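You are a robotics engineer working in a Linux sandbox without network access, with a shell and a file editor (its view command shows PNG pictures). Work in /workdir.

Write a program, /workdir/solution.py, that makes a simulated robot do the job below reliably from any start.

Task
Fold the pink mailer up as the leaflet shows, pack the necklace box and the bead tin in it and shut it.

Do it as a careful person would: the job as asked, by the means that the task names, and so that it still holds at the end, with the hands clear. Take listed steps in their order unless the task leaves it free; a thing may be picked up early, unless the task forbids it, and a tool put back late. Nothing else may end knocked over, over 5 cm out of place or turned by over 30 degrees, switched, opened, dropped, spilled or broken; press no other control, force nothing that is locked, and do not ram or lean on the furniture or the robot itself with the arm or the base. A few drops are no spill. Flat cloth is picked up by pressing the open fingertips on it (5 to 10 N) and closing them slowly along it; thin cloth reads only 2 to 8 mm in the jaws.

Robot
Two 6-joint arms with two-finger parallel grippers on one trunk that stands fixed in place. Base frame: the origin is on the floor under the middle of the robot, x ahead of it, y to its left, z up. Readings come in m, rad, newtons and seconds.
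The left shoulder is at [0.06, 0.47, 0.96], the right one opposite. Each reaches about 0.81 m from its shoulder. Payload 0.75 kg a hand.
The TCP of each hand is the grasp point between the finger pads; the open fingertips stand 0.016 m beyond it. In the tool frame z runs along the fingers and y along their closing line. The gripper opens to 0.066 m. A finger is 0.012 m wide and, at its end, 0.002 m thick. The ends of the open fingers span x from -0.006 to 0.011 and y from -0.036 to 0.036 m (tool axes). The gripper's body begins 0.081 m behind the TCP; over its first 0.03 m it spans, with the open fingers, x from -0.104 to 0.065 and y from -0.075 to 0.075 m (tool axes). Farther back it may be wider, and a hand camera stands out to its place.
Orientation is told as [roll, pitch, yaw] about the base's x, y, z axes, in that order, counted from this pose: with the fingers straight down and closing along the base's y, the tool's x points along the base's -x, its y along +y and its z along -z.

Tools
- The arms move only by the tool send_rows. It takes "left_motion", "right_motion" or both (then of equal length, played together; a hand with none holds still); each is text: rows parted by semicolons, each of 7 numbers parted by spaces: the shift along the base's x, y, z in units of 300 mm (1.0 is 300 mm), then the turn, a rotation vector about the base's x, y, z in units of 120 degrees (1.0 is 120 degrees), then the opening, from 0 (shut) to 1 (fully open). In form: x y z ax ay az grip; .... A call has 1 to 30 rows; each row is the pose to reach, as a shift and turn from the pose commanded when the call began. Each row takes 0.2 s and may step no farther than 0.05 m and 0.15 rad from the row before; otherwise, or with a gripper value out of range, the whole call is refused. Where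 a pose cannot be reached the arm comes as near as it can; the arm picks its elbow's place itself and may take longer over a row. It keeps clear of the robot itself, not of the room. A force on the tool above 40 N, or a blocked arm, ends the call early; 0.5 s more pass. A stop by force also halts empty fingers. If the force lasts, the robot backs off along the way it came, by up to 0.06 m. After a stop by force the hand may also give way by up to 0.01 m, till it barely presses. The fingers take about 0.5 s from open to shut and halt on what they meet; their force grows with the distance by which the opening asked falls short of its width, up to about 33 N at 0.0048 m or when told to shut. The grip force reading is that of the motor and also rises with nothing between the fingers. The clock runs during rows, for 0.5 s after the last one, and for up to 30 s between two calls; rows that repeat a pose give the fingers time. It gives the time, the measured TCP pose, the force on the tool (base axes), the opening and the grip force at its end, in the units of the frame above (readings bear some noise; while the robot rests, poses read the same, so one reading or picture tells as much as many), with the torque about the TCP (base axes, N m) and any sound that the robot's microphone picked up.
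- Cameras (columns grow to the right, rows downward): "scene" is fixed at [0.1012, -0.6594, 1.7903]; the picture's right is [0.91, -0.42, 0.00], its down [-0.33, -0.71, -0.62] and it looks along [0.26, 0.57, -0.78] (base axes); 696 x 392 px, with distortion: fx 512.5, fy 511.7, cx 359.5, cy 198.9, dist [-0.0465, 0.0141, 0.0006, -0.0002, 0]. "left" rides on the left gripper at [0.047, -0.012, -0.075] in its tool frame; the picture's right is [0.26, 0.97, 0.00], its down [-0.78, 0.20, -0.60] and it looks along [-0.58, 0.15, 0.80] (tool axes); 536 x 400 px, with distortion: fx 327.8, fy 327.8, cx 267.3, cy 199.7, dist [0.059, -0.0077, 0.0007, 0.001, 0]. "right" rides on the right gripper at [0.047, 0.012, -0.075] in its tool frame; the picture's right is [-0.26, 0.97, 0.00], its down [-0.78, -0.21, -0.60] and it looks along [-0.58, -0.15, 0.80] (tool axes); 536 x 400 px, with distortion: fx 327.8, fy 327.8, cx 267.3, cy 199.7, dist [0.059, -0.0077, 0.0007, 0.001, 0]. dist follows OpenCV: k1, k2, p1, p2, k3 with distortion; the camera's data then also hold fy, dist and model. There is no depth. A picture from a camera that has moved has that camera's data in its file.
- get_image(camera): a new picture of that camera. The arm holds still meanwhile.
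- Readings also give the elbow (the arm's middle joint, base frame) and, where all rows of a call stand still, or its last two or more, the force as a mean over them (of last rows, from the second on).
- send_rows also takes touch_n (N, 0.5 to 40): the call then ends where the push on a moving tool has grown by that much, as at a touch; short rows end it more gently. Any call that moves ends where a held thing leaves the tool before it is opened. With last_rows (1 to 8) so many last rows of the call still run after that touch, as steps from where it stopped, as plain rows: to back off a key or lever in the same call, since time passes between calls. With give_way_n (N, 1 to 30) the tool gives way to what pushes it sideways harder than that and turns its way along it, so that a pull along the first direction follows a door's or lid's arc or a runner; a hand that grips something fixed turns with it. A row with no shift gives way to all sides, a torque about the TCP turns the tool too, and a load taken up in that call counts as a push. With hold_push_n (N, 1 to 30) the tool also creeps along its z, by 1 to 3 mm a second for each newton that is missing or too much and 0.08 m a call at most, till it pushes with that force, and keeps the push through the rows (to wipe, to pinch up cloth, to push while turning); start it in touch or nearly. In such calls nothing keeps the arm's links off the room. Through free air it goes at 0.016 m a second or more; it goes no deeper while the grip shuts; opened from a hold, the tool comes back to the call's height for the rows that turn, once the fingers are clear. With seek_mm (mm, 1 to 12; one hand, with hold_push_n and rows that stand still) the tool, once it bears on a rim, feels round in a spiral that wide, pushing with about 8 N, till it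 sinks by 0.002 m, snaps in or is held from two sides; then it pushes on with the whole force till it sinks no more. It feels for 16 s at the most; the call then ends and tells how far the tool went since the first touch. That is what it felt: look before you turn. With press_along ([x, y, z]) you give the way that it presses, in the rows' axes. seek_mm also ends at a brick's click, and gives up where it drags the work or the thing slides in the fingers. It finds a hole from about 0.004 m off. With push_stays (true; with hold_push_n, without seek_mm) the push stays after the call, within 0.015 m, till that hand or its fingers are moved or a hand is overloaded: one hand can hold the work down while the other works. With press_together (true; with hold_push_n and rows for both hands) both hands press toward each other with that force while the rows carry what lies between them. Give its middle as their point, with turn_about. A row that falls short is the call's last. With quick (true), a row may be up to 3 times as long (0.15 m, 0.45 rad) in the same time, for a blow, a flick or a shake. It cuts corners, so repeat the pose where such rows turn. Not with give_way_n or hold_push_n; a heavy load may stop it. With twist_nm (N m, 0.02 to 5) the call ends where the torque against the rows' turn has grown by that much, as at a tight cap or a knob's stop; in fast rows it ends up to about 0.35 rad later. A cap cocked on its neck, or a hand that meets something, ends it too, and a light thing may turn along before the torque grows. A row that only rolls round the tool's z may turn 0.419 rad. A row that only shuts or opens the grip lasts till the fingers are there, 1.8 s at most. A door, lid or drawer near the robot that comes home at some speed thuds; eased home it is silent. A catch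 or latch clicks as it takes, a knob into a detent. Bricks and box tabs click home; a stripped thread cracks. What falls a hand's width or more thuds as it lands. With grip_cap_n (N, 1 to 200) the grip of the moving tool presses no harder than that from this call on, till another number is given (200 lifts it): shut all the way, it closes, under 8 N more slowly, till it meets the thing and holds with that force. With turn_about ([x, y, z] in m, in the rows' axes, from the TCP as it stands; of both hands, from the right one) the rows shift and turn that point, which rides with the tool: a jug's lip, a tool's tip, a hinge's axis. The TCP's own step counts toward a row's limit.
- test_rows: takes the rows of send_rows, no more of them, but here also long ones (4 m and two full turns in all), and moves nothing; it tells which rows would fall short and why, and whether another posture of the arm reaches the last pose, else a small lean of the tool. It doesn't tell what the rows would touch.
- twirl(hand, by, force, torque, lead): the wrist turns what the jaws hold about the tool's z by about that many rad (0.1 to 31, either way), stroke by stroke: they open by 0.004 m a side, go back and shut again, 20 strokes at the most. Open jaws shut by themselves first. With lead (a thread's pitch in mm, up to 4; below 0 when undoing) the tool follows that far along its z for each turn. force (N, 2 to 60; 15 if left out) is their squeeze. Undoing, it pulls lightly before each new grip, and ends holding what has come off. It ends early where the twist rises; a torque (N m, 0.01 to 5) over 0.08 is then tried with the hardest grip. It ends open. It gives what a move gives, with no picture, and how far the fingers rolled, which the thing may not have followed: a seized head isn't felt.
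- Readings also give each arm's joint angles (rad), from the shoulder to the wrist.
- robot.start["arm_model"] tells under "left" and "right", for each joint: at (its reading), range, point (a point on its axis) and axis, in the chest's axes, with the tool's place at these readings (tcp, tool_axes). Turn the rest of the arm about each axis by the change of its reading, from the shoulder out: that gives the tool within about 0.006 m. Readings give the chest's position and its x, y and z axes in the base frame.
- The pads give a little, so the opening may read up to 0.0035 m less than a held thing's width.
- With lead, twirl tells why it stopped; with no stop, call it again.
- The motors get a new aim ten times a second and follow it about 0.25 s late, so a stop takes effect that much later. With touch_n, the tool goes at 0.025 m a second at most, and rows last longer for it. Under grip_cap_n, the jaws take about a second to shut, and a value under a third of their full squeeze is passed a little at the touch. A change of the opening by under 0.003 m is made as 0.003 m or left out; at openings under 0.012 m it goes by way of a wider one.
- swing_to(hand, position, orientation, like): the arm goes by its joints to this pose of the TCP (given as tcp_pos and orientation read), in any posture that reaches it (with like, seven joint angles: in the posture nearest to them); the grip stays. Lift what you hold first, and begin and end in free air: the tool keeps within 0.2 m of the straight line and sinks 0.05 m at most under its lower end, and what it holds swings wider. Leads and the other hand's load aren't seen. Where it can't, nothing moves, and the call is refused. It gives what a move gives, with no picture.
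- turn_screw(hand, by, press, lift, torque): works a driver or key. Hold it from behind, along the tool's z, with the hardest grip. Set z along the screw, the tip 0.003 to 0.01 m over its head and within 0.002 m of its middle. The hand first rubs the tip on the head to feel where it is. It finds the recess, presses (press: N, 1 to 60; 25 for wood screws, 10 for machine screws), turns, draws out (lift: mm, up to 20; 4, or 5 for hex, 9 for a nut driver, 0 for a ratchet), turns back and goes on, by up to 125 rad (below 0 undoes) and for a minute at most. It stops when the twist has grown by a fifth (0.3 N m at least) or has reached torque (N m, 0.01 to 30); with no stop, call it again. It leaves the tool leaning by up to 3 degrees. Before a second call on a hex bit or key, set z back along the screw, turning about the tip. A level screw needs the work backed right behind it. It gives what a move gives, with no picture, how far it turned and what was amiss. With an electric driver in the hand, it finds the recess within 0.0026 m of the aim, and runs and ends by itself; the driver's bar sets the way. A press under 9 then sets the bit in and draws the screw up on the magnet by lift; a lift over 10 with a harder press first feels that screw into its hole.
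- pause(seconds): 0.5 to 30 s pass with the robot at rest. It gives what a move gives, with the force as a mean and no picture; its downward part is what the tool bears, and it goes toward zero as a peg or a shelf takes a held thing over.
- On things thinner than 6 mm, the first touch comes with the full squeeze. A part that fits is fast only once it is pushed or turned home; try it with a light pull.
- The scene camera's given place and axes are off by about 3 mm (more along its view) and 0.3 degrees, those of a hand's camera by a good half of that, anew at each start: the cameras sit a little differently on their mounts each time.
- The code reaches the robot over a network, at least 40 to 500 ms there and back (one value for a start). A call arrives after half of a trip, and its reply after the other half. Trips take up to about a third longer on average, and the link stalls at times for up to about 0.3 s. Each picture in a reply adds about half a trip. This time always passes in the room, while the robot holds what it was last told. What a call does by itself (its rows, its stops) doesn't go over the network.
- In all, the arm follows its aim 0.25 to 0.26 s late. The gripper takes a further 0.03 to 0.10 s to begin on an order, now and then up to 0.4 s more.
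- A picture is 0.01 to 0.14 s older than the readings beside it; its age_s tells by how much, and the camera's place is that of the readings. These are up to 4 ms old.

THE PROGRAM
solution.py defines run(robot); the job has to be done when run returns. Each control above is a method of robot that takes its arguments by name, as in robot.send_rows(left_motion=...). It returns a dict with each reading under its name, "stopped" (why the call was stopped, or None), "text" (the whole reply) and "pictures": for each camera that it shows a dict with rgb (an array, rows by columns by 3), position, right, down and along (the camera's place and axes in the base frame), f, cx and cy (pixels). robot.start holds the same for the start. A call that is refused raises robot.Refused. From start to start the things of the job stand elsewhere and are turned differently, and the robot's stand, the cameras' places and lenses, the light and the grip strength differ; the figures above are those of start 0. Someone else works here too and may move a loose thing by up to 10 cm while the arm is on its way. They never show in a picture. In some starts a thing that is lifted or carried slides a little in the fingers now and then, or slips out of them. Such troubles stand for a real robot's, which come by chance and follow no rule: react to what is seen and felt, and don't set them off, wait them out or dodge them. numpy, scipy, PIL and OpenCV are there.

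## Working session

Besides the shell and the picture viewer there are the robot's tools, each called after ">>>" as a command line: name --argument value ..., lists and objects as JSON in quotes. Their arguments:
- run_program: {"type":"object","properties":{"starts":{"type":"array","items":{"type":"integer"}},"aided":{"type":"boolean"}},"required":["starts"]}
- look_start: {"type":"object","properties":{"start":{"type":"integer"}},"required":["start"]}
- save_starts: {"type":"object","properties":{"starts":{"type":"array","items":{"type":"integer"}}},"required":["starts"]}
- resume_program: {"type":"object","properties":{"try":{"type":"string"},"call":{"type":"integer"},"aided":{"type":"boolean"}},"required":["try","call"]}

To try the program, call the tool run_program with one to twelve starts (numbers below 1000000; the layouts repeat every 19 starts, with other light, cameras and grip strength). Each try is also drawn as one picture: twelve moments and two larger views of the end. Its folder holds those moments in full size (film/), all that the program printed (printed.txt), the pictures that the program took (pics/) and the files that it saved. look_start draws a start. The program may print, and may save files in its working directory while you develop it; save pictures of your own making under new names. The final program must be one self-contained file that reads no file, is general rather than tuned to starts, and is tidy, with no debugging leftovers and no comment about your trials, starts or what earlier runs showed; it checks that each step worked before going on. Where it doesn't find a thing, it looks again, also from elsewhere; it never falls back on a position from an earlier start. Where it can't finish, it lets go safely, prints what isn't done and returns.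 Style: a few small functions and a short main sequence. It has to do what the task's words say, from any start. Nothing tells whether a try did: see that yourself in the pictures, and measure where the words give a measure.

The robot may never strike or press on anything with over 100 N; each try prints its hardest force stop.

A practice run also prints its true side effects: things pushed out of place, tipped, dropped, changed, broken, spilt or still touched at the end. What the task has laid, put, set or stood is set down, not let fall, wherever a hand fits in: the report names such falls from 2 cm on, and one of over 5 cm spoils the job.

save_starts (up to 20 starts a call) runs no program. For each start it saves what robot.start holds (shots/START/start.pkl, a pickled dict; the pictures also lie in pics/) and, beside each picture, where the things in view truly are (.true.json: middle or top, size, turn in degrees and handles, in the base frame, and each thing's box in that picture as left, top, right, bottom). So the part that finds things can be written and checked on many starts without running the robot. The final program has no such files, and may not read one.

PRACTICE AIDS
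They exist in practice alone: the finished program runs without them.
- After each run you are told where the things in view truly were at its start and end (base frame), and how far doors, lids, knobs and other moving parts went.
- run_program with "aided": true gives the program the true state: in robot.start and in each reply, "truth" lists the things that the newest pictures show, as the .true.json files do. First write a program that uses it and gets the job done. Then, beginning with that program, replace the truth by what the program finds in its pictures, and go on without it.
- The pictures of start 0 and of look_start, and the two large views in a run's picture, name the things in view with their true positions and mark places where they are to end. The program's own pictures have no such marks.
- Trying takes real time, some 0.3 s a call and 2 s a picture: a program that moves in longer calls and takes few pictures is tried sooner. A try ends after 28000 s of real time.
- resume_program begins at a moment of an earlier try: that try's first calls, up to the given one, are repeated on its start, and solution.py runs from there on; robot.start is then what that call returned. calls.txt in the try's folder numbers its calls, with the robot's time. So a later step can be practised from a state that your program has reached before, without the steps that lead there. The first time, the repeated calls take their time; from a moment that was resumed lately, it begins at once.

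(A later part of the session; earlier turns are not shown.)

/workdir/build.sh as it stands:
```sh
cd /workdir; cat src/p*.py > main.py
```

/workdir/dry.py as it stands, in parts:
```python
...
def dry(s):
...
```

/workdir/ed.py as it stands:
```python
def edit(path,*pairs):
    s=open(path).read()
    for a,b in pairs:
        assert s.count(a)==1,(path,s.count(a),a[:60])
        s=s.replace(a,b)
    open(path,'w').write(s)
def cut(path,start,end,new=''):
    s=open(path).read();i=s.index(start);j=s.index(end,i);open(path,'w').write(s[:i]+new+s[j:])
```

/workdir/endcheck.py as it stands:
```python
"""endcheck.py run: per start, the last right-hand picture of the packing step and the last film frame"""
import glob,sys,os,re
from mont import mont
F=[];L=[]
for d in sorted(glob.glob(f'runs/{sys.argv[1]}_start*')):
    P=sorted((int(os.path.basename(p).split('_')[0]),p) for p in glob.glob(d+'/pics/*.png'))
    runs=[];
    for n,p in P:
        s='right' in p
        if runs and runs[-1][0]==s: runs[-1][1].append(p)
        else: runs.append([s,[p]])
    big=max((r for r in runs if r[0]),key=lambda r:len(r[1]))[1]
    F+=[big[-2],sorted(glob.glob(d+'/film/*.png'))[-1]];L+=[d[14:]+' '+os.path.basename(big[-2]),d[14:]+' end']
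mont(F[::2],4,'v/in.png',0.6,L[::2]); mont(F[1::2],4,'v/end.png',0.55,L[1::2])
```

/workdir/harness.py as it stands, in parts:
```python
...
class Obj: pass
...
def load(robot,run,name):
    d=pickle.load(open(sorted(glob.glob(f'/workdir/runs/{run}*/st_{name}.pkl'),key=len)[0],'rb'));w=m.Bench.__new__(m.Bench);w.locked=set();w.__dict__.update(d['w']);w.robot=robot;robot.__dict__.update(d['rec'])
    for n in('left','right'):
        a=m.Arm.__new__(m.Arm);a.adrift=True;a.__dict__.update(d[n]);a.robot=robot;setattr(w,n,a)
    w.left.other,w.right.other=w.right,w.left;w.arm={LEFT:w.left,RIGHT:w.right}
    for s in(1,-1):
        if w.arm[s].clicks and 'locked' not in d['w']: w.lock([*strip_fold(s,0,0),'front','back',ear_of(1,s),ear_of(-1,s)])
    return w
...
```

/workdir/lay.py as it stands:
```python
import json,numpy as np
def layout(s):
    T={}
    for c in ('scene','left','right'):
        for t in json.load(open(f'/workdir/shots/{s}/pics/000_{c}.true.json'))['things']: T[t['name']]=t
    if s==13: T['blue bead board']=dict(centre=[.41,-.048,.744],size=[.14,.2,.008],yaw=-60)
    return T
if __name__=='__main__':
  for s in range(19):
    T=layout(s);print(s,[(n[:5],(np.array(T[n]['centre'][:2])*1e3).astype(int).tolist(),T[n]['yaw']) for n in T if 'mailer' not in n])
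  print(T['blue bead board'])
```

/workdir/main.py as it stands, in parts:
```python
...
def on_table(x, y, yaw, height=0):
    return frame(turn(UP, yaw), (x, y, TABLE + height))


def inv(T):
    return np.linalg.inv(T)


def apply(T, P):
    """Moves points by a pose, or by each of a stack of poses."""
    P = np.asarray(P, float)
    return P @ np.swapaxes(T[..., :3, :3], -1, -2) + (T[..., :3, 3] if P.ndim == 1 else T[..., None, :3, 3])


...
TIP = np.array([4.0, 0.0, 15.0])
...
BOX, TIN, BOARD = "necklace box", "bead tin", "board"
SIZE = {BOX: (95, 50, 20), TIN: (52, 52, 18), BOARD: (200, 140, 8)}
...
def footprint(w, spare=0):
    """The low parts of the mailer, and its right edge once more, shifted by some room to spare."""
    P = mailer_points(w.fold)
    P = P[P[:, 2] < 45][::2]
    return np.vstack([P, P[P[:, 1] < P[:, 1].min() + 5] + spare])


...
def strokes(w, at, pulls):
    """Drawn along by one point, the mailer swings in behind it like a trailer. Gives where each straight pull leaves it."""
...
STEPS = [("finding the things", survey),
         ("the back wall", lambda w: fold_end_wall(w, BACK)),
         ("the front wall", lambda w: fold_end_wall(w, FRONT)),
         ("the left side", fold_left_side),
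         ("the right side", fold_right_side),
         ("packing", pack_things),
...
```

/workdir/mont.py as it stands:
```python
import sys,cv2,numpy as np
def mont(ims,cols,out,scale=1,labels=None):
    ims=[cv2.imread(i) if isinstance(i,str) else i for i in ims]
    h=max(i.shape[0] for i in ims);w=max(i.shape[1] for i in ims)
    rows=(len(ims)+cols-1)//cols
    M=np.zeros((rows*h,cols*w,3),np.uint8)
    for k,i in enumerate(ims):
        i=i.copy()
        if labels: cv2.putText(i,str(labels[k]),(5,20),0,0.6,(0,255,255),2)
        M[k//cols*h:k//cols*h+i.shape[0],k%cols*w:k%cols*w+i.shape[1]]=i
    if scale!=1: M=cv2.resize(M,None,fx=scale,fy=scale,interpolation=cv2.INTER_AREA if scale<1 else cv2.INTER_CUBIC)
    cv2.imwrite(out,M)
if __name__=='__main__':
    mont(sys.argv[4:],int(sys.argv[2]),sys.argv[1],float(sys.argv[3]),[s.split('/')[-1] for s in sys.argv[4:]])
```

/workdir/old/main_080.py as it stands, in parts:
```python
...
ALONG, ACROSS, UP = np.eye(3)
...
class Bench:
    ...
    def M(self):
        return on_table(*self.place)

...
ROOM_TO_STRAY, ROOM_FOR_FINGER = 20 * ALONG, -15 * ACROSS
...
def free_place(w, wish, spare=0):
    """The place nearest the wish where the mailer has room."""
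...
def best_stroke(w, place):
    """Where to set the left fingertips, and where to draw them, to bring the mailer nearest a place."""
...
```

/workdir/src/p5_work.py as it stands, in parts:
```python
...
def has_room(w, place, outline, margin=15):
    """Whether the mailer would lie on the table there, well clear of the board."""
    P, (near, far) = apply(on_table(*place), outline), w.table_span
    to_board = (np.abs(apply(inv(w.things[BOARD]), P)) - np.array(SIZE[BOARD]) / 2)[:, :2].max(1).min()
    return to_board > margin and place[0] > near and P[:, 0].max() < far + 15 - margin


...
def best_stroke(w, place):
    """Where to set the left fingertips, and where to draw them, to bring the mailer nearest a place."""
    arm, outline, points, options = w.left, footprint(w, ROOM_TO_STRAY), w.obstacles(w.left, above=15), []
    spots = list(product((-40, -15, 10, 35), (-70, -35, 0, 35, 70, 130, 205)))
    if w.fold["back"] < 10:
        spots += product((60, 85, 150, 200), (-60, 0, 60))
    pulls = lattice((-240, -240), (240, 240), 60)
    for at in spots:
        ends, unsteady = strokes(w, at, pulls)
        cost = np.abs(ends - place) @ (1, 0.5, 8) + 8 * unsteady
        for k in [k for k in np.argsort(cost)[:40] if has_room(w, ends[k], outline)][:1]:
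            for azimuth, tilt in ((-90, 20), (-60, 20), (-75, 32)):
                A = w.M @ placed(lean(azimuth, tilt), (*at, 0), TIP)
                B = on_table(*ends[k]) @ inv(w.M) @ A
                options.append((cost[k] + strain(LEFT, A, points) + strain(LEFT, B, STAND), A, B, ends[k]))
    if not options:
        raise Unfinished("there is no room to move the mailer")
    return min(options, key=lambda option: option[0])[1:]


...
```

```bash
cd /workdir; cat > sweep.py <<'E'
"""sweep.py layouts: clearance to the board along each planned drag stroke"""
import sys,pickle,dry
import main as m
from main import *
bs=m.best_stroke
def gap(w,place):
    P=apply(on_table(*place),footprint(w));return (np.abs(apply(inv(w.things[BOARD]),P))-np.array(SIZE[BOARD])/2)[:,:2].max(1).min()
def my(w,place):
    A,B,end=bs(w,place);at=apply(inv(w.M)@A,TIP)[:2];pull=(apply(B,TIP)-apply(A,TIP))[:2]
    mid=strokes(w,at,np.outer(np.linspace(0.01,1,9),pull))[0]
    print('  ',w.place.round(),'->',end.round(),'wish',place,'at',at.round(),[int(gap(w,p)) for p in mid]);return A,B,end
m.best_stroke=my
dry.STEPS[:]=dry.STEPS[:3]
for s in sys.argv[1:]: print(s);dry.dry(int(s))
E
tail -5 dry.py | cut -c1-300
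```

```text
        for name,f in STEPS: f(w);places.append(w.place.round().astype(int).tolist())
        clear_hands(w)
    except Unfinished as e: res=f'FAIL {name} {e}'
    print(s,res,r.n,f't{r.t:.0f} cpu{time.time()-t:.0f}',*places[1:6]);print('   ',*[f'{k[0]} {k[1]} {v};' for k,v in r.warn.items()],flush=True)
for s in (map(int,sys.argv[1:]) if sys.argv[1:] else range(19)): dry(s)
```

```bash
cd /workdir; sed -i 's/^for s in (map(int,sys.argv\[1:\]) if sys.argv\[1:\] else range(19)): dry(s)/if __name__=="__main__":\n    for s in (map(int,sys.argv[1:]) if sys.argv[1:] else range(19)): dry(s)/' dry.py; (timeout 550 python3 sweep.py 15 1 13 12 11 17 0 2 3 > /tmp/a.txt 2>&1 & timeout 550 python3 sweep.py 4 5 6 7 8 9 10 14 16 18 > /tmp/b.txt 2>&1; wait); cat /tmp/a.txt /tmp/b.txt | grep -v "^    \|ok" | cut -c1-170
```

```text
15
   [445. 271.  21.] -> [321. 147.   5.] wish [320. 150.   0.] at [ 85. -60.] [114, 103, 92, 81, 71, 59, 46, 33, 20]
   [321. 147.   5.] -> [319. 121.  -0.] wish [320. 150.   0.] at [200.  60.] [20, 17, 14, 16, 20, 24, 24, 25, 29]
   [319. 121.  -0.] -> [420. 171.  -5.] wish [422. 170.  -3.] at [-40.  -0.] [28, 22, 11, 5, 8, 12, 15, 19, 22]
   
1
   [449. 229.  33.] -> [318. 451.   0.] wish [320. 230.   0.] at [-40. -70.] [42, 63, 83, 104, 126, 149, 172, 196, 220]
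   [318. 451.   0.] -> [323. 235.   0.] wish [320. 230.   0.] at [ 60. -60.] [218, 192, 166, 139, 114, 89, 68, 42, 18]
   [323. 235.   0.] -> [421. 228.  -5.] wish [422. 230.  -3.] at [-40.  35.] [18, 18, 16, 16, 16, 16, 16, 14, 15]
   
13
   [346. 279.  18.] -> [319. 434.   0.] wish [320. 270.   0.] at [-40.  -0.] [13, 31, 49, 68, 87, 107, 127, 147, 167]
   [319. 434.   0.] -> [324. 275.   0.] wish [320. 270.   0.] at [ 60. -60.] [166, 149, 131, 114, 96, 79, 62, 44, 27]
   [324. 275.   0.] -> [425. 317.  -3.] wish [422. 315.  -3.] at [-40.  -0.] [27, 26, 25, 24, 23, 22, 21, 20, 19]
   
12
   [364. 176.  27.] -> [314. 403.   1.] wish [320. 200.   0.] at [-40. -35.] [42, 59, 77, 95, 113, 132, 151, 171, 191]
   [314. 403.   1.] -> [319. 204.   1.] wish [320. 200.   0.] at [ 60. -60.] [190, 167, 144, 122, 99, 76, 56, 40, 19]
   [319. 204.   1.] -> [426. 181.  -3.] wish [422. 175.  -3.] at [-40.  35.] [19, 18, 15, 15, 17, 19, 21, 23, 25]
   
11
   [421. 281.   3.] -> [319. 200.  -0.] wish [320. 195.   0.] at [85.  0.] [125, 112, 99, 86, 73, 60, 47, 34, 22]
   [319. 200.  -0.] -> [419. 170.  -3.] wish [422. 170.  -3.] at [-40.  35.] [22, 21, 20, 20, 19, 19, 19, 18, 18]
   
17
   [361. 235.  -4.] -> [319. 189.   0.] wish [320. 190.   0.] at [10. 35.] [53, 49, 45, 41, 36, 32, 28, 24, 20]
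   [319. 189.   0.] -> [421. 232.  -3.] wish [422. 220.  -3.] at [-40.   0.] [20, 22, 23, 25, 27, 28, 30, 32, 34]
   
0
   [366. 199.  15.] -> [323. 126.  -0.] wish [320. 130.   0.] at [200.   0.] [115, 107, 99, 92, 84, 75, 66, 57, 49]
   [323. 126.  -0.] -> [424. 153.  -3.] wish [422. 130.  -3.] at [-40.  -0.] [49, 50, 52, 53, 55, 56, 58, 59, 61]
   
2
   [378. 106.  23.] -> [314. 279.   0.] wish [320. 155.   0.] at [-40. -70.] [27, 43, 54, 53, 52, 60, 77, 93, 108]
   [314. 279.   0.] -> [319. 153.   0.] wish [320. 155.   0.] at [60. -0.] [107, 95, 83, 71, 60, 51, 41, 31, 22]
   [319. 153.   0.] -> [418. 131.  -3.] wish [422. 130.  -3.] at [-40.  35.] [22, 14, 10, 15, 7, 8, 11, 18, 25]
   
3
   [347. 247.  27.] -> [321. 173.  20.] wish [320. 175.   0.] at [ 85. -60.] [103, 93, 82, 72, 62, 51, 41, 31, 21]
   [321. 173.  20.] -> [319. 359.  -0.] wish [320. 175.   0.] at [-40.  -0.] [23, 44, 65, 87, 109, 132, 155, 178, 202]
   [319. 359.  -0.] -> [324. 176.  -0.] wish [320. 175.   0.] at [ 60. -60.] [200, 177, 155, 132, 110, 87, 65, 42, 20]
   [324. 176.  -0.] -> [423. 161.  -4.] wish [422. 165.  -3.] at [-40.  35.] [20, 19, 19, 18, 18, 17, 17, 16, 16]
   
4
   [329. 156.  21.] -> [319. 341.   0.] wish [320. 130.   0.] at [-40.   0.] [51, 66, 88, 101, 120, 139, 154, 169, 183]
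   [319. 341.   0.] -> [324. 126.   0.] wish [320. 130.   0.] at [ 60. -60.] [181, 164, 147, 129, 109, 89, 69, 49, 29]
   [324. 126.   0.] -> [423. 111.  -4.] wish [422. 130.  -3.] at [-40.  35.] [29, 32, 26, 25, 31, 23, 22, 25, 21]
   
5
   [392. 225.  30.] -> [316. 118.   2.] wish [320. 130.   0.] at [200. -60.] [96, 87, 79, 72, 62, 51, 41, 31, 21]
   [316. 118.   2.] -> [426. 176.  -3.] wish [422. 150.  -3.] at [-40.   0.] [21, 24, 26, 29, 31, 34, 36, 39, 42]
6
   [372. 179.   9.] -> [319. 143.  -0.] wish [320. 130.   0.] at [150. -60.] [20, 17, 15, 22, 28, 35, 41, 46, 50]
   [319. 143.  -0.] -> [429. 185.  -4.] wish [422. 185.  -3.] at [-40.  -0.] [54, 46, 38, 31, 23, 16, 8, 10, 19]
   
7
   [361. 230.  28.] -> [319. 150.  20.] wish [320. 150.   0.] at [ 85. -60.] [111, 100, 88, 77, 66, 55, 44, 33, 22]
   [319. 150.  20.] -> [321. 346.   0.] wish [320. 150.   0.] at [-40. -35.] [23, 46, 70, 93, 117, 141, 166, 190, 215]
   [321. 346.   0.] -> [325. 147.  -0.] wish [320. 150.   0.] at [ 60. -60.] [213, 188, 164, 139, 115, 90, 66, 41, 17]
   [325. 147.  -0.] -> [424. 140.  -5.] wish [422. 140.  -3.] at [-40.  35.] [17, 17, 17, 17, 18, 18, 18, 19, 19]
   
8
   [336. 216.  -8.] -> [319. 144.  -0.] wish [320. 145.   0.] at [-40. -35.] [70, 62, 56, 48, 41, 33, 26, 21, 16]
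   [319. 144.  -0.] -> [421. 171.  -3.] wish [422. 140.  -3.] at [-40.   0.] [15, 17, 24, 24, 25, 29, 32, 39, 47]
   [421. 171.  -3.] -> [423. 143.  -3.] wish [422. 140.  -3.] at [ 10. 205.] [46, 43, 40, 37, 34, 30, 27, 24, 21]
   
9
   [315. 224.  23.] -> [310. 130.   0.] wish [320. 135.   0.] at [200. -60.] [108, 97, 87, 76, 66, 56, 44, 31, 18]
   [310. 130.   0.] -> [420. 173.  -3.] wish [422. 135.  -3.] at [-40.   0.] [18, 21, 24, 28, 31, 34, 38, 45, 48]
   [420. 173.  -3.] -> [423. 136.  -3.] wish [422. 135.  -3.] at [-15. 205.] [48, 43, 41, 38, 34, 30, 29, 24, 20]
10
   [315. 112.   1.] -> [425. 154.  -2.] wish [422. 130.  -3.] at [-40.  -0.] [68, 65, 62, 59, 61, 63, 69, 71, 76]
14
   [342. 220.   6.] -> [318. 142.   1.] wish [320. 140.   0.] at [ 85. -60.] [87, 80, 73, 65, 58, 51, 44, 36, 29]
   [318. 142.   1.] -> [420. 185.  -3.] wish [422. 160.  -3.] at [-40.   0.] [29, 29, 29, 29, 29, 29, 29, 29, 33]
   
16
   [334. 113.  -3.] -> [322. 134.  -0.] wish [320. 130.   0.] at [150.  -0.] [60, 63, 65, 68, 70, 73, 75, 77, 80]
   [322. 134.  -0.] -> [421. 104.  -3.] wish [422. 130.  -3.] at [-40.  35.] [79, 69, 65, 64, 58, 58, 59, 52, 48]
   
18
   [323. 196.  20.] -> [311. 116.   0.] wish [320. 130.   0.] at [200. -60.] [89, 80, 72, 64, 55, 47, 39, 31, 24]
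   [311. 116.   0.] -> [421. 151.  -2.] wish [422. 135.  -3.] at [-40.   0.] [24, 22, 21, 19, 18, 20, 23, 27, 29]
   
```

```bash
cd /workdir; cmp main.py solution.py && echo "solution.py = main.py"; for d in runs/078_* runs/079_* runs/076_*; do echo -n "$(basename $d | cut -c5-) L$(( ${d##*start} % 19 )): "; grep -m1 calib $d/dev.txt | sed 's/.*M\[\([^]]*\)\].*/[\1]/' | tr -s ' ' | tr '\n' ' '; awk '/back:|Lbe:/{exit} /see #/{print}' $d/dev.txt | sed -E 's/.*M([-0-9,]+)( tilt[0-9]*)?( plan\[[^]]*\])?.*/\1\3/' | tr -s ' ' | tr '\n' ';'; echo; done | cut -c1-230
```

```text
solution.py = main.py
start29 L10: [315. 112. 1.] 316,115,1;
start35 L16: [334. 113. -3.] 334,114,-3 plan[-6. -2. 0.];
start37 L18: [323. 196. 20.] 321,113,2 plan[-4. -0. -2.];322,115,2;322,115,2;
start39 L1: [449. 229. 33.] 328,414,18 plan[-29. 47. -17.];328,414,18 plan[-1. 6. 0.];318,247,6 plan[-22. -14. -7.];305,174,2 plan[-10. -14. -2.];306,176,2;
start40 L2: [378. 106. 23.] 315,260,7 plan[ 1. 27. -7.];315,159,2 plan[ 1. -9. 1.];315,160,1;
start47 L9: [315. 223. 23.] 319,130,3 plan[-1. -5. -3.];320,132,3 plan[-3. -5. -0.];
start51 L13: [346. 279. 18.] 320,418,-5 plan[ 2. 21. 5.];328,285,-3 plan[ -7. -19. 3.];327,283,-3;
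start53 L15: [445. 272. 21.] 355,110,8 plan[-36. -14. -8.];327,150,2 plan[-6. 5. -1.];328,152,2 plan[-8. -5. -0.];
start41 L3: [347. 247. 27.] 316,184,19 plan[ 2. -14. 1.];314,340,8 plan[ 6. 13. -7.];316,184,1 plan[ -1. -13. -0.];317,186,0 plan[ 2. -7. 0.];
start43 L5: [392. 225. 30.] 315,108,6 plan[-10. 6. -6.];330,133,1;330,133,1 plan[16. 82. -6.];330,133,1;330,133,1;315,133,1 plan[ 7. -4. -1.];316,134,1;
start44 L6: [372. 179. 9.] 372,179,9 plan[ 28. -37. -4.];372,179,9;335,119,2 plan[-14. -2. -2.];337,122,2 plan[-6. -0. 0.];
start45 L7: [361. 229. 27.] 329,165,19 plan[ -9. -10. 1.];319,299,11 plan[ -1. 50. -11.];319,299,11;325,209,3 plan[-8. -3. -3.];318,162,1 plan[-0. -6. -0.];318,162,1 plan[ 18. -82. 3.];318,162,1 plan[ 4. 5. -0.];318,162,1 plan[3. 
start46 L8: [336. 216. -8.] 327,157,1 plan[-7. -9. -1.];329,160,1 plan[-4. -2. -0.];
start58 L1: [449. 229. 33.] 333,417,13 plan[-14. 46. -13.];333,417,13;333,417,13 plan[-17. 49. 1.];333,417,13;325,246,3 plan[-5. -9. 0.];324,246,4 plan[-1. 4. -0.];
start70 L13: [346. 279. 18.] 322,418,-5 plan[ 0. 22. 5.];322,418,-5 plan[12. 41. 7.];322,418,-5;327,300,-3 plan[ -7. -18. 2.];324,296,-3 plan[3. 4. 0.];
start72 L15: [445. 271. 21.] 326,100,2 plan[-18. -5. -2.];326,100,3 plan[-7. 1. -0.];
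start20 L1: [448. 229. 33.] 334,400,19 plan[-35. 58. -18.];334,400,19;323,224,9 plan[-22. -15. -9.];311,172,4 plan[-9. -9. -4.];300,162,1;301,164,1;
start21 L2: [378. 106. 23.] 335,281,10 plan[-17. 26. -10.];335,281,10;333,191,2 plan[-12. -7. -2.];319,157,0 plan[-6. -6. -0.];321,159,-1 plan[-4. -1. 1.];
start25 L6: [372. 179. 9.] 333,147,1 plan[-8. -3. -1.];336,152,1 plan[-6. -2. 0.];
start26 L7: [361. 229. 27.] 326,152,18 plan[-6. -6. 2.];321,301,7 plan[-0. 26. -7.];320,153,1 plan[-4. -5. -0.];321,157,1;
start28 L9: [315. 224. 23.] 319,129,5 plan[ 0. -3. -5.];320,132,5 plan[-1. -6. -1.];
start32 L13: [346. 279. 18.] 323,416,-4 plan[-0. 23. 4.];325,317,-2 plan[ -6. -44. 2.];325,317,-2;321,278,-1 plan[-3. -4. 1.];322,278,-1;
start34 L15: [445. 271. 21.] 344,104,5 plan[-27. -8. -5.];328,136,1 plan[-7. -2. -1.];329,136,1 plan[-9. -3. 0.];
start36 L17: [361. 235. -4.] 318,202,0 plan[ 1. -8. 0.];319,204,0 plan[ 7. -6. -0.];
```

```bash
cd /workdir; python3 - <<'E'
from ed import *
edit('src/p5_work.py',
 ('''    """Where to set the left fingertips, and where to draw them, to bring the mailer nearest a place."""
''','''    """Where to set the left fingertips, and where to draw them, to bring the mailer nearest a place."""
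    def roomy(end):
        """There has to be room also if the blank swings in by less than reckoned."""
        return all(has_room(w, end + lag * (w.place - end) * UP, outline) for lag in (0, 0.45))

'''),
 ("np.argsort(cost)[:40] if has_room(w, ends[k], outline)][:1]","np.argsort(cost)[:40] if roomy(ends[k])][:1]"))
E
sh build.sh; cp /tmp/a.txt /tmp/a0.txt; cp /tmp/b.txt /tmp/b0.txt; (timeout 550 python3 sweep.py 15 1 13 12 11 17 0 2 3 > /tmp/a.txt 2>&1 & timeout 550 python3 sweep.py 4 5 6 7 8 9 10 14 16 18 > /tmp/b.txt 2>&1; wait); F='^    \|ok'; diff <(cat /tmp/a0.txt /tmp/b0.txt | grep -v "$F") <(cat /tmp/a.txt /tmp/b.txt | grep -v "$F") | cut -c1-170; grep -c " ok " /tmp/a.txt /tmp/b.txt; grep FAIL /tmp/a.txt /tmp/b.txt
```

```text
3,4c3,5
<    [321. 147.   5.] -> [319. 121.  -0.] wish [320. 150.   0.] at [200.  60.] [20, 17, 14, 16, 20, 24, 24, 25, 29]
<    [319. 121.  -0.] -> [420. 171.  -5.] wish [422. 170.  -3.] at [-40.  -0.] [28, 22, 11, 5, 8, 12, 15, 19, 22]
---
>    [321. 147.   5.] -> [339. 157.   0.] wish [320. 150.   0.] at [-15. 205.] [20, 20, 21, 22, 22, 23, 24, 24, 25]
>    [339. 157.   0.] -> [319. 153.   0.] wish [320. 150.   0.] at [60. -0.] [25, 25, 25, 25, 25, 25, 25, 25, 28]
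>    [319. 153.   0.] -> [421. 187.  -3.] wish [422. 170.  -3.] at [-40.  -0.] [27, 27, 29, 30, 32, 33, 35, 37, 38]
9c10
<    [323. 235.   0.] -> [421. 228.  -5.] wish [422. 230.  -3.] at [-40.  35.] [18, 18, 16, 16, 16, 16, 16, 14, 15]
---
>    [323. 235.   0.] -> [421. 236.  -5.] wish [422. 230.  -3.] at [-40.  35.] [18, 19, 18, 19, 20, 21, 22, 21, 23]
26,27c27,28
<    [361. 235.  -4.] -> [319. 189.   0.] wish [320. 190.   0.] at [10. 35.] [53, 49, 45, 41, 36, 32, 28, 24, 20]
<    [319. 189.   0.] -> [421. 232.  -3.] wish [422. 220.  -3.] at [-40.   0.] [20, 22, 23, 25, 27, 28, 30, 32, 34]
---
>    [361. 235.  -4.] -> [319. 198.  -0.] wish [320. 190.   0.] at [10. 35.] [53, 50, 47, 44, 40, 37, 34, 31, 28]
>    [319. 198.  -0.] -> [420. 232.  -3.] wish [422. 220.  -3.] at [-40.  -0.] [28, 29, 30, 30, 31, 32, 33, 33, 34]
63,65c64,65
<    [336. 216.  -8.] -> [319. 144.  -0.] wish [320. 145.   0.] at [-40. -35.] [70, 62, 56, 48, 41, 33, 26, 21, 16]
<    [319. 144.  -0.] -> [421. 171.  -3.] wish [422. 140.  -3.] at [-40.   0.] [15, 17, 24, 24, 25, 29, 32, 39, 47]
<    [421. 171.  -3.] -> [423. 143.  -3.] wish [422. 140.  -3.] at [ 10. 205.] [46, 43, 40, 37, 34, 30, 27, 24, 21]
---
>    [336. 216.  -8.] -> [322. 147.   0.] wish [320. 145.   0.] at [-15. 205.] [70, 62, 56, 49, 42, 35, 28, 22, 16]
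>    [322. 147.   0.] -> [420. 140.  -4.] wish [422. 140.  -3.] at [-40.  35.] [16, 16, 19, 15, 15, 15, 16, 14, 16]
/tmp/a.txt:9
/tmp/b.txt:10
```

```bash
cd /workdir; cat > /tmp/t.py <<'E'
import sys; sys.path.insert(0,'/workdir')
from harness import *
import importlib.util
sp=importlib.util.spec_from_file_location('old','/workdir/old/main_080.py');old=importlib.util.module_from_spec(sp);sp.loader.exec_module(old)
for run in('078_start53','079_start72','076_start34','078_start39','079_start43','078_start40'):
    w=load(Obj(),run,'s1');place=free_place(w,(320,130,0),ROOM_TO_STRAY)
    for M in(old,m):
        A,B,end=M.best_stroke(w,place);print(run,M.__name__,w.place,'->',end,'at',apply(inv(w.M)@A,TIP)[:2].round(),'wish',place)
E
ls runs/078_start53/st_s*; python3 /tmp/t.py
```

```text
runs/078_start53/st_s0.pkl
runs/078_start53/st_s1.pkl
runs/078_start53/st_s2.pkl
runs/078_start53/st_s3.pkl
runs/078_start53/st_s4.pkl
runs/078_start53/st_s5.pkl
runs/078_start53/st_s6.pkl
runs/078_start53/st_s7.pkl
078_start53 old [438.3 268.6  20.6] -> [318.9  90.7  -0.5] at [150.  -0.] wish [320. 150.   0.]
078_start53 main [438.3 268.6  20.6] -> [314.9 144.2   5. ] at [ 85. -60.] wish [320. 150.   0.]
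079_start72 old [435.5 273.7  20.6] -> [316.   95.8  -0.4] at [150.  -0.] wish [320. 155.   0.]
079_start72 main [435.5 273.7  20.6] -> [319.7 148.6   5.5] at [ 85. -60.] wish [320. 155.   0.]
076_start34 old [436.5 268.2  20.5] -> [317.2  90.4  -0.6] at [150.   0.] wish [320. 150.   0.]
076_start34 main [436.5 268.2  20.5] -> [320.5 150.6   5.7] at [ 85. -60.] wish [320. 150.   0.]
078_start39 old [448.7 236.4  33.5] -> [318.6 466.2   0.4] at [-40. -70.] wish [320. 240.   0.]
078_start39 main [448.7 236.4  33.5] -> [318.6 466.2   0.4] at [-40. -70.] wish [320. 240.   0.]
079_start43 old [395.5 223.6  29.6] -> [305.2 113.5   0.3] at [200. -60.] wish [320. 130.   0.]
079_start43 main [395.5 223.6  29.6] -> [305.2 113.5   0.3] at [200. -60.] wish [320. 130.   0.]
078_start40 old [378.7 106.1  23.4] -> [316.  287.3   0.2] at [-40. -70.] wish [320. 150.   0.]
078_start40 main [378.7 106.1  23.4] -> [316.  287.3   0.2] at [-40. -70.] wish [320. 150.   0.]
```

```bash
cd /workdir; cp main.py solution.py; cp -r src old/src_081; cp main.py old/main_081.py; python3 -c "
import random
random.seed(6)
for l in (2,8,9,10,14,16,18,15,15,1,13,17):
    n=random.randrange(6000,52000)*19+l; print(n,end=', ')
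"
```

```text
828497, 214328, 717962, 439765, 159861, 114567, 295278, 939337, 844280, 699543, 578658, 511706, 
```

>>> run_program --starts '[828497,214328,717962,439765,159861,114567,295278,939337,844280,699543,578658,511706]'

```text
start 828497: the program ran to its end; ended at 2075 s after 972 calls; force stops 0; side effects: none; picture: runs/081_start828497/film.png
truly, at the start (base frame, m): pink mailer middle [0.378, 0.106, 0.741], turned -67.0 degrees; necklace box middle [0.356, -0.25, 0.758], turned -136.0 degrees; pink mailer inside top [0.382, 0.107, 0.743], turned -67.0 degrees; bead tin middle [0.289, -0.171, 0.757], turned 40.0 degrees; blue bead board middle [0.331, -0.22, 0.744], turned -140.0 degrees; pink mailer right front ear middle [0.341, -0.042, 0.741], turned to -0.0 degrees (shut 90.0, open 0.0); pink mailer right inner wall middle [0.455, -0.078, 0.741], turned to 0.0 degrees (shut 90.0, open 0.0); pink mailer right wall top middle [0.442, -0.046, 0.741], turned to 0.0 degrees (shut 90.0, open 0.0); pink mailer right outer wall middle [0.428, -0.014, 0.741], turned to 0.0 degrees (shut 90.0, open 0.0); pink mailer left outer wall middle [0.328, 0.226, 0.741], turned to 0.0 degrees (shut 90.0, open 0.0); pink mailer front wall middle [0.293, 0.07, 0.741], turned to 0.0 degrees (shut 90.0, open 0.0); pink mailer left front ear middle [0.247, 0.184, 0.741], turned to -0.0 degrees (shut 90.0, open 0.0); pink mailer left wall top middle [0.315, 0.258, 0.741], turned to 0.0 degrees (shut 90.0, open 0.0); pink mailer back wall middle [0.464, 0.142, 0.741], turned to -0.0 degrees (shut 90.0, open 0.0); pink mailer left back ear middle [0.416, 0.254, 0.741], turned to 0.0 degrees (shut 90.0, open 0.0); pink mailer left inner wall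 middle [0.302, 0.29, 0.741], turned to 0.0 degrees (shut 90.0, open 0.0)
truly, at the end (base frame, m): blue bead board middle [0.331, -0.22, 0.744], turned -140.0 degrees; pink mailer right wall top middle [0.361, -0.008, 0.805], turned to 86.0 degrees (shut 90.0, open 0.0); pink mailer right outer wall middle [0.362, -0.011, 0.773], turned to 89.6 degrees (shut 90.0, open 0.0); pink mailer right inner wall middle [0.359, -0.004, 0.774], turned to 93.3 degrees (shut 90.0, open 0.0); pink mailer right lid wing middle [0.357, 0.001, 0.779], turned to 94.6 degrees (shut 90.0, open 0.0); pink mailer left wall top middle [0.289, 0.168, 0.804], turned to 91.5 degrees (shut 90.0, open 0.0); pink mailer left outer wall middle [0.287, 0.171, 0.773], turned to 89.6 degrees (shut 90.0, open 0.0); pink mailer left inner wall middle [0.29, 0.165, 0.773], turned to 87.8 degrees (shut 90.0, open 0.0); pink mailer left lid wing middle [0.292, 0.16, 0.779], turned to 92.8 degrees (shut 90.0, open 0.0); pink mailer front wall middle [0.267, 0.057, 0.773], turned to 89.2 degrees (shut 90.0, open 0.0); pink mailer tuck flap middle [0.27, 0.058, 0.772], turned to 88.6 degrees (shut 90.0, open 0.0); pink mailer lid middle [0.325, 0.08, 0.802], turned to 91.0 degrees (shut 90.0, open 0.0); pink mailer back wall middle [0.381, 0.103, 0.773], turned to 91.2 degrees (shut 90.0, open 0.0); teal t-shirt middle [0.63, -0.337, 0.772], its own corners (two of the hem, then the upper outer ends) [[0.634, -0.416, 0.741], [0.626, -0.344, 0.741], [0.728, -0.288, 0.741], [0.553, -0.392, 0.741]], the middle of its top edge [0.652, -0.253, 0.745], 20% lying open
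truly, parts that move: pink mailer right front ear turns from 90 (shut) to 0 (open) degrees: -0 at the start, -36.8 to 142.7 on the way, 89.5 at the end; pink mailer right inner wall turns from 90 (shut) to 0 (open) degrees: 0 at the start, 0 to 109.6 on the way, 93.3 at the end; pink mailer right wall top turns from 90 (shut) to 0 (open) degrees: 0 at the start, -0.2 to 97.7 on the way, 86 at the end; pink mailer right outer wall turns from 90 (shut) to 0 (open) degrees: 0 at the start, -3.4 to 90.4 on the way, 89.6 at the end; pink mailer left outer wall turns from 90 (shut) to 0 (open) degrees: 0 at the start, -0.9 to 90.4 on the way, 89.6 at the end; pink mailer front wall turns from 90 (shut) to 0 (open) degrees: 0 at the start, -0.5 to 150.4 on the way, 89.2 at the end; pink mailer left front ear turns from 90 (shut) to 0 (open) degrees: -0 at the start, -50.8 to 161.7 on the way, 89.5 at the end; pink mailer left wall top turns from 90 (shut) to 0 (open) degrees: 0 at the start, 0 to 98.7 on the way, 91.5 at the end
The mailer is folded, packed and shut.

start 214328: the program ran to its end; ended at 2130 s after 945 calls; force stops 0; side effects: none; picture: runs/081_start214328/film.png
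truly, at the start (base frame, m): pink mailer middle [0.336, 0.216, 0.741], turned -98.0 degrees; necklace box middle [0.394, -0.185, 0.758], turned -18.0 degrees; pink mailer inside top [0.34, 0.216, 0.743], turned -98.0 degrees; bead tin middle [0.355, -0.282, 0.757], turned 158.0 degrees; blue bead board middle [0.379, -0.223, 0.744], turned -22.0 degrees; pink mailer back wall middle [0.428, 0.203, 0.741], turned to -0.0 degrees (shut 90.0, open 0.0); pink mailer front wall middle [0.244, 0.23, 0.741], turned to 0.0 degrees (shut 90.0, open 0.0); pink mailer right outer wall middle [0.317, 0.088, 0.741], turned to 0.0 degrees (shut 90.0, open 0.0); pink mailer right back ear middle [0.409, 0.082, 0.741], turned to 0.0 degrees (shut 90.0, open 0.0); pink mailer left outer wall middle [0.355, 0.345, 0.741], turned to 0.0 degrees (shut 90.0, open 0.0); pink mailer left back ear middle [0.445, 0.324, 0.741], turned to 0.0 degrees (shut 90.0, open 0.0); pink mailer lid middle [0.518, 0.189, 0.741], turned to -0.0 degrees (shut 90.0, open 0.0); pink mailer left wall top middle [0.36, 0.379, 0.741], turned to 0.0 degrees (shut 90.0, open 0.0); pink mailer left front ear middle [0.263, 0.351, 0.741], turned to -0.0 degrees (shut 90.0, open 0.0); pink mailer right lid wing middle [0.503, 0.08, 0.741], turned to 0.0 degrees (shut 90.0, open 0.0); pink mailer left lid wing middle [0.536, 0.298, 0.741], turned to 0.0 degrees (shut 90.0, open 0.0)
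truly, at the end (base frame, m): blue bead board middle [0.379, -0.223, 0.744], turned -22.0 degrees; pink mailer right wall top middle [0.36, -0.01, 0.805], turned to 87.8 degrees (shut 90.0, open 0.0); pink mailer right outer wall middle [0.361, -0.013, 0.773], turned to 89.6 degrees (shut 90.0, open 0.0); pink mailer right inner wall middle [0.359, -0.007, 0.774], turned to 91.5 degrees (shut 90.0, open 0.0); pink mailer right lid wing middle [0.357, -0.001, 0.779], turned to 94.5 degrees (shut 90.0, open 0.0); pink mailer left wall top middle [0.293, 0.168, 0.804], turned to 92.1 degrees (shut 90.0, open 0.0); pink mailer left outer wall middle [0.292, 0.171, 0.773], turned to 89.6 degrees (shut 90.0, open 0.0); pink mailer left inner wall middle [0.295, 0.165, 0.773], turned to 87.2 degrees (shut 90.0, open 0.0); pink mailer left lid wing middle [0.297, 0.159, 0.779], turned to 92.9 degrees (shut 90.0, open 0.0); pink mailer front wall middle [0.269, 0.057, 0.773], turned to 89.2 degrees (shut 90.0, open 0.0); pink mailer tuck flap middle [0.272, 0.058, 0.772], turned to 88.6 degrees (shut 90.0, open 0.0); pink mailer lid middle [0.327, 0.079, 0.802], turned to 91.0 degrees (shut 90.0, open 0.0); pink mailer back wall middle [0.384, 0.1, 0.773], turned to 91.2 degrees (shut 90.0, open 0.0); teal t-shirt middle [0.63, -0.287, 0.772], its own corners (two of the hem, then the upper outer ends) [[0.634, -0.366, 0.741], [0.626, -0.294, 0.741], [0.728, -0.238, 0.741], [0.553, -0.342, 0.741]], the middle of its top edge [0.652, -0.203, 0.745], 20% lying open
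truly, parts that move: pink mailer back wall turns from 90 (shut) to 0 (open) degrees: -0 at the start, -0 to 147.6 on the way, 91.2 at the end; pink mailer front wall turns from 90 (shut) to 0 (open) degrees: 0 at the start, -0.9 to 148.9 on the way, 89.2 at the end; pink mailer right outer wall turns from 90 (shut) to 0 (open) degrees: 0 at the start, -5.5 to 90.4 on the way, 89.6 at the end; pink mailer right back ear turns from 90 (shut) to 0 (open) degrees: 0 at the start, -27.8 to 155.2 on the way, 89.6 at the end; pink mailer left outer wall turns from 90 (shut) to 0 (open) degrees: 0 at the start, -0.4 to 90.4 on the way, 89.6 at the end; pink mailer left back ear turns from 90 (shut) to 0 (open) degrees: 0 at the start, -51.8 to 151.7 on the way, 89.6 at the end; pink mailer lid turns from 90 (shut) to 0 (open) degrees: -0 at the start, -5.4 to 91 on the way, 91 at the end; pink mailer left wall top turns from 90 (shut) to 0 (open) degrees: 0 at the start, 0 to 98.4 on the way, 92.1 at the end
The mailer is folded, packed and shut.

start 717962: the program ran to its end; ended at 2162 s after 948 calls; force stops 0; side effects: none; picture: runs/081_start717962/film.png
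truly, at the start (base frame, m): pink mailer middle [0.315, 0.224, 0.741], turned -67.0 degrees; necklace box middle [0.333, -0.182, 0.758], turned 12.0 degrees; pink mailer inside top [0.319, 0.225, 0.743], turned -67.0 degrees; bead tin middle [0.348, -0.285, 0.757], turned -172.0 degrees; pink mailer back wall middle [0.401, 0.26, 0.741], turned to -0.0 degrees (shut 90.0, open 0.0); pink mailer right back ear middle [0.447, 0.147, 0.741], turned to 0.0 degrees (shut 90.0, open 0.0); pink mailer lid middle [0.485, 0.296, 0.741], turned to -0.0 degrees (shut 90.0, open 0.0); pink mailer right outer wall middle [0.366, 0.104, 0.741], turned to 0.0 degrees (shut 90.0, open 0.0); pink mailer right lid wing middle [0.529, 0.195, 0.741], turned to 0.0 degrees (shut 90.0, open 0.0); pink mailer right wall top middle [0.38, 0.072, 0.741], turned to 0.0 degrees (shut 90.0, open 0.0); pink mailer left back ear middle [0.351, 0.372, 0.741], turned to 0.0 degrees (shut 90.0, open 0.0); pink mailer left lid wing middle [0.442, 0.398, 0.741], turned to 0.0 degrees (shut 90.0, open 0.0); pink mailer front wall middle [0.23, 0.187, 0.741], turned to 0.0 degrees (shut 90.0, open 0.0); pink mailer right inner wall middle [0.393, 0.04, 0.741], turned to 0.0 degrees (shut 90.0, open 0.0); pink mailer left outer wall middle [0.264, 0.343, 0.741], turned to 0.0 degrees (shut 90.0, open 0.0); pink mailer tuck flap middle [0.565, 0.331, 0.741], turned to -0.0 degrees (shut 90.0, open 0.0)
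truly, at the end (base frame, m): blue bead board middle [0.339, -0.222, 0.744], turned 8.0 degrees; pink mailer right wall top middle [0.362, -0.001, 0.805], turned to 87.1 degrees (shut 90.0, open 0.0); pink mailer right outer wall middle [0.364, -0.004, 0.773], turned to 89.6 degrees (shut 90.0, open 0.0); pink mailer left wall top middle [0.288, 0.174, 0.805], turned to 86.9 degrees (shut 90.0, open 0.0); pink mailer right inner wall middle [0.361, 0.002, 0.774], turned to 92.3 degrees (shut 90.0, open 0.0); pink mailer right lid wing middle [0.359, 0.007, 0.779], turned to 92.4 degrees (shut 90.0, open 0.0); pink mailer left outer wall middle [0.287, 0.177, 0.773], turned to 89.6 degrees (shut 90.0, open 0.0); pink mailer left inner wall middle [0.29, 0.171, 0.774], turned to 92.5 degrees (shut 90.0, open 0.0); pink mailer left lid wing middle [0.292, 0.166, 0.779], turned to 93.0 degrees (shut 90.0, open 0.0); pink mailer front wall middle [0.268, 0.062, 0.773], turned to 89.2 degrees (shut 90.0, open 0.0); pink mailer tuck flap middle [0.271, 0.064, 0.772], turned to 88.6 degrees (shut 90.0, open 0.0); pink mailer lid middle [0.326, 0.087, 0.802], turned to 91.0 degrees (shut 90.0, open 0.0); teal t-shirt middle [0.63, -0.287, 0.772], its own corners (two of the hem, then the upper outer ends) [[0.635, -0.366, 0.741], [0.626, -0.294, 0.741], [0.728, -0.237, 0.741], [0.553, -0.342, 0.741]], the middle of its top edge [0.652, -0.203, 0.745], 20% lying open; pink mailer back wall middle [0.381, 0.11, 0.773], turned to 91.2 degrees (shut 90.0, open 0.0)
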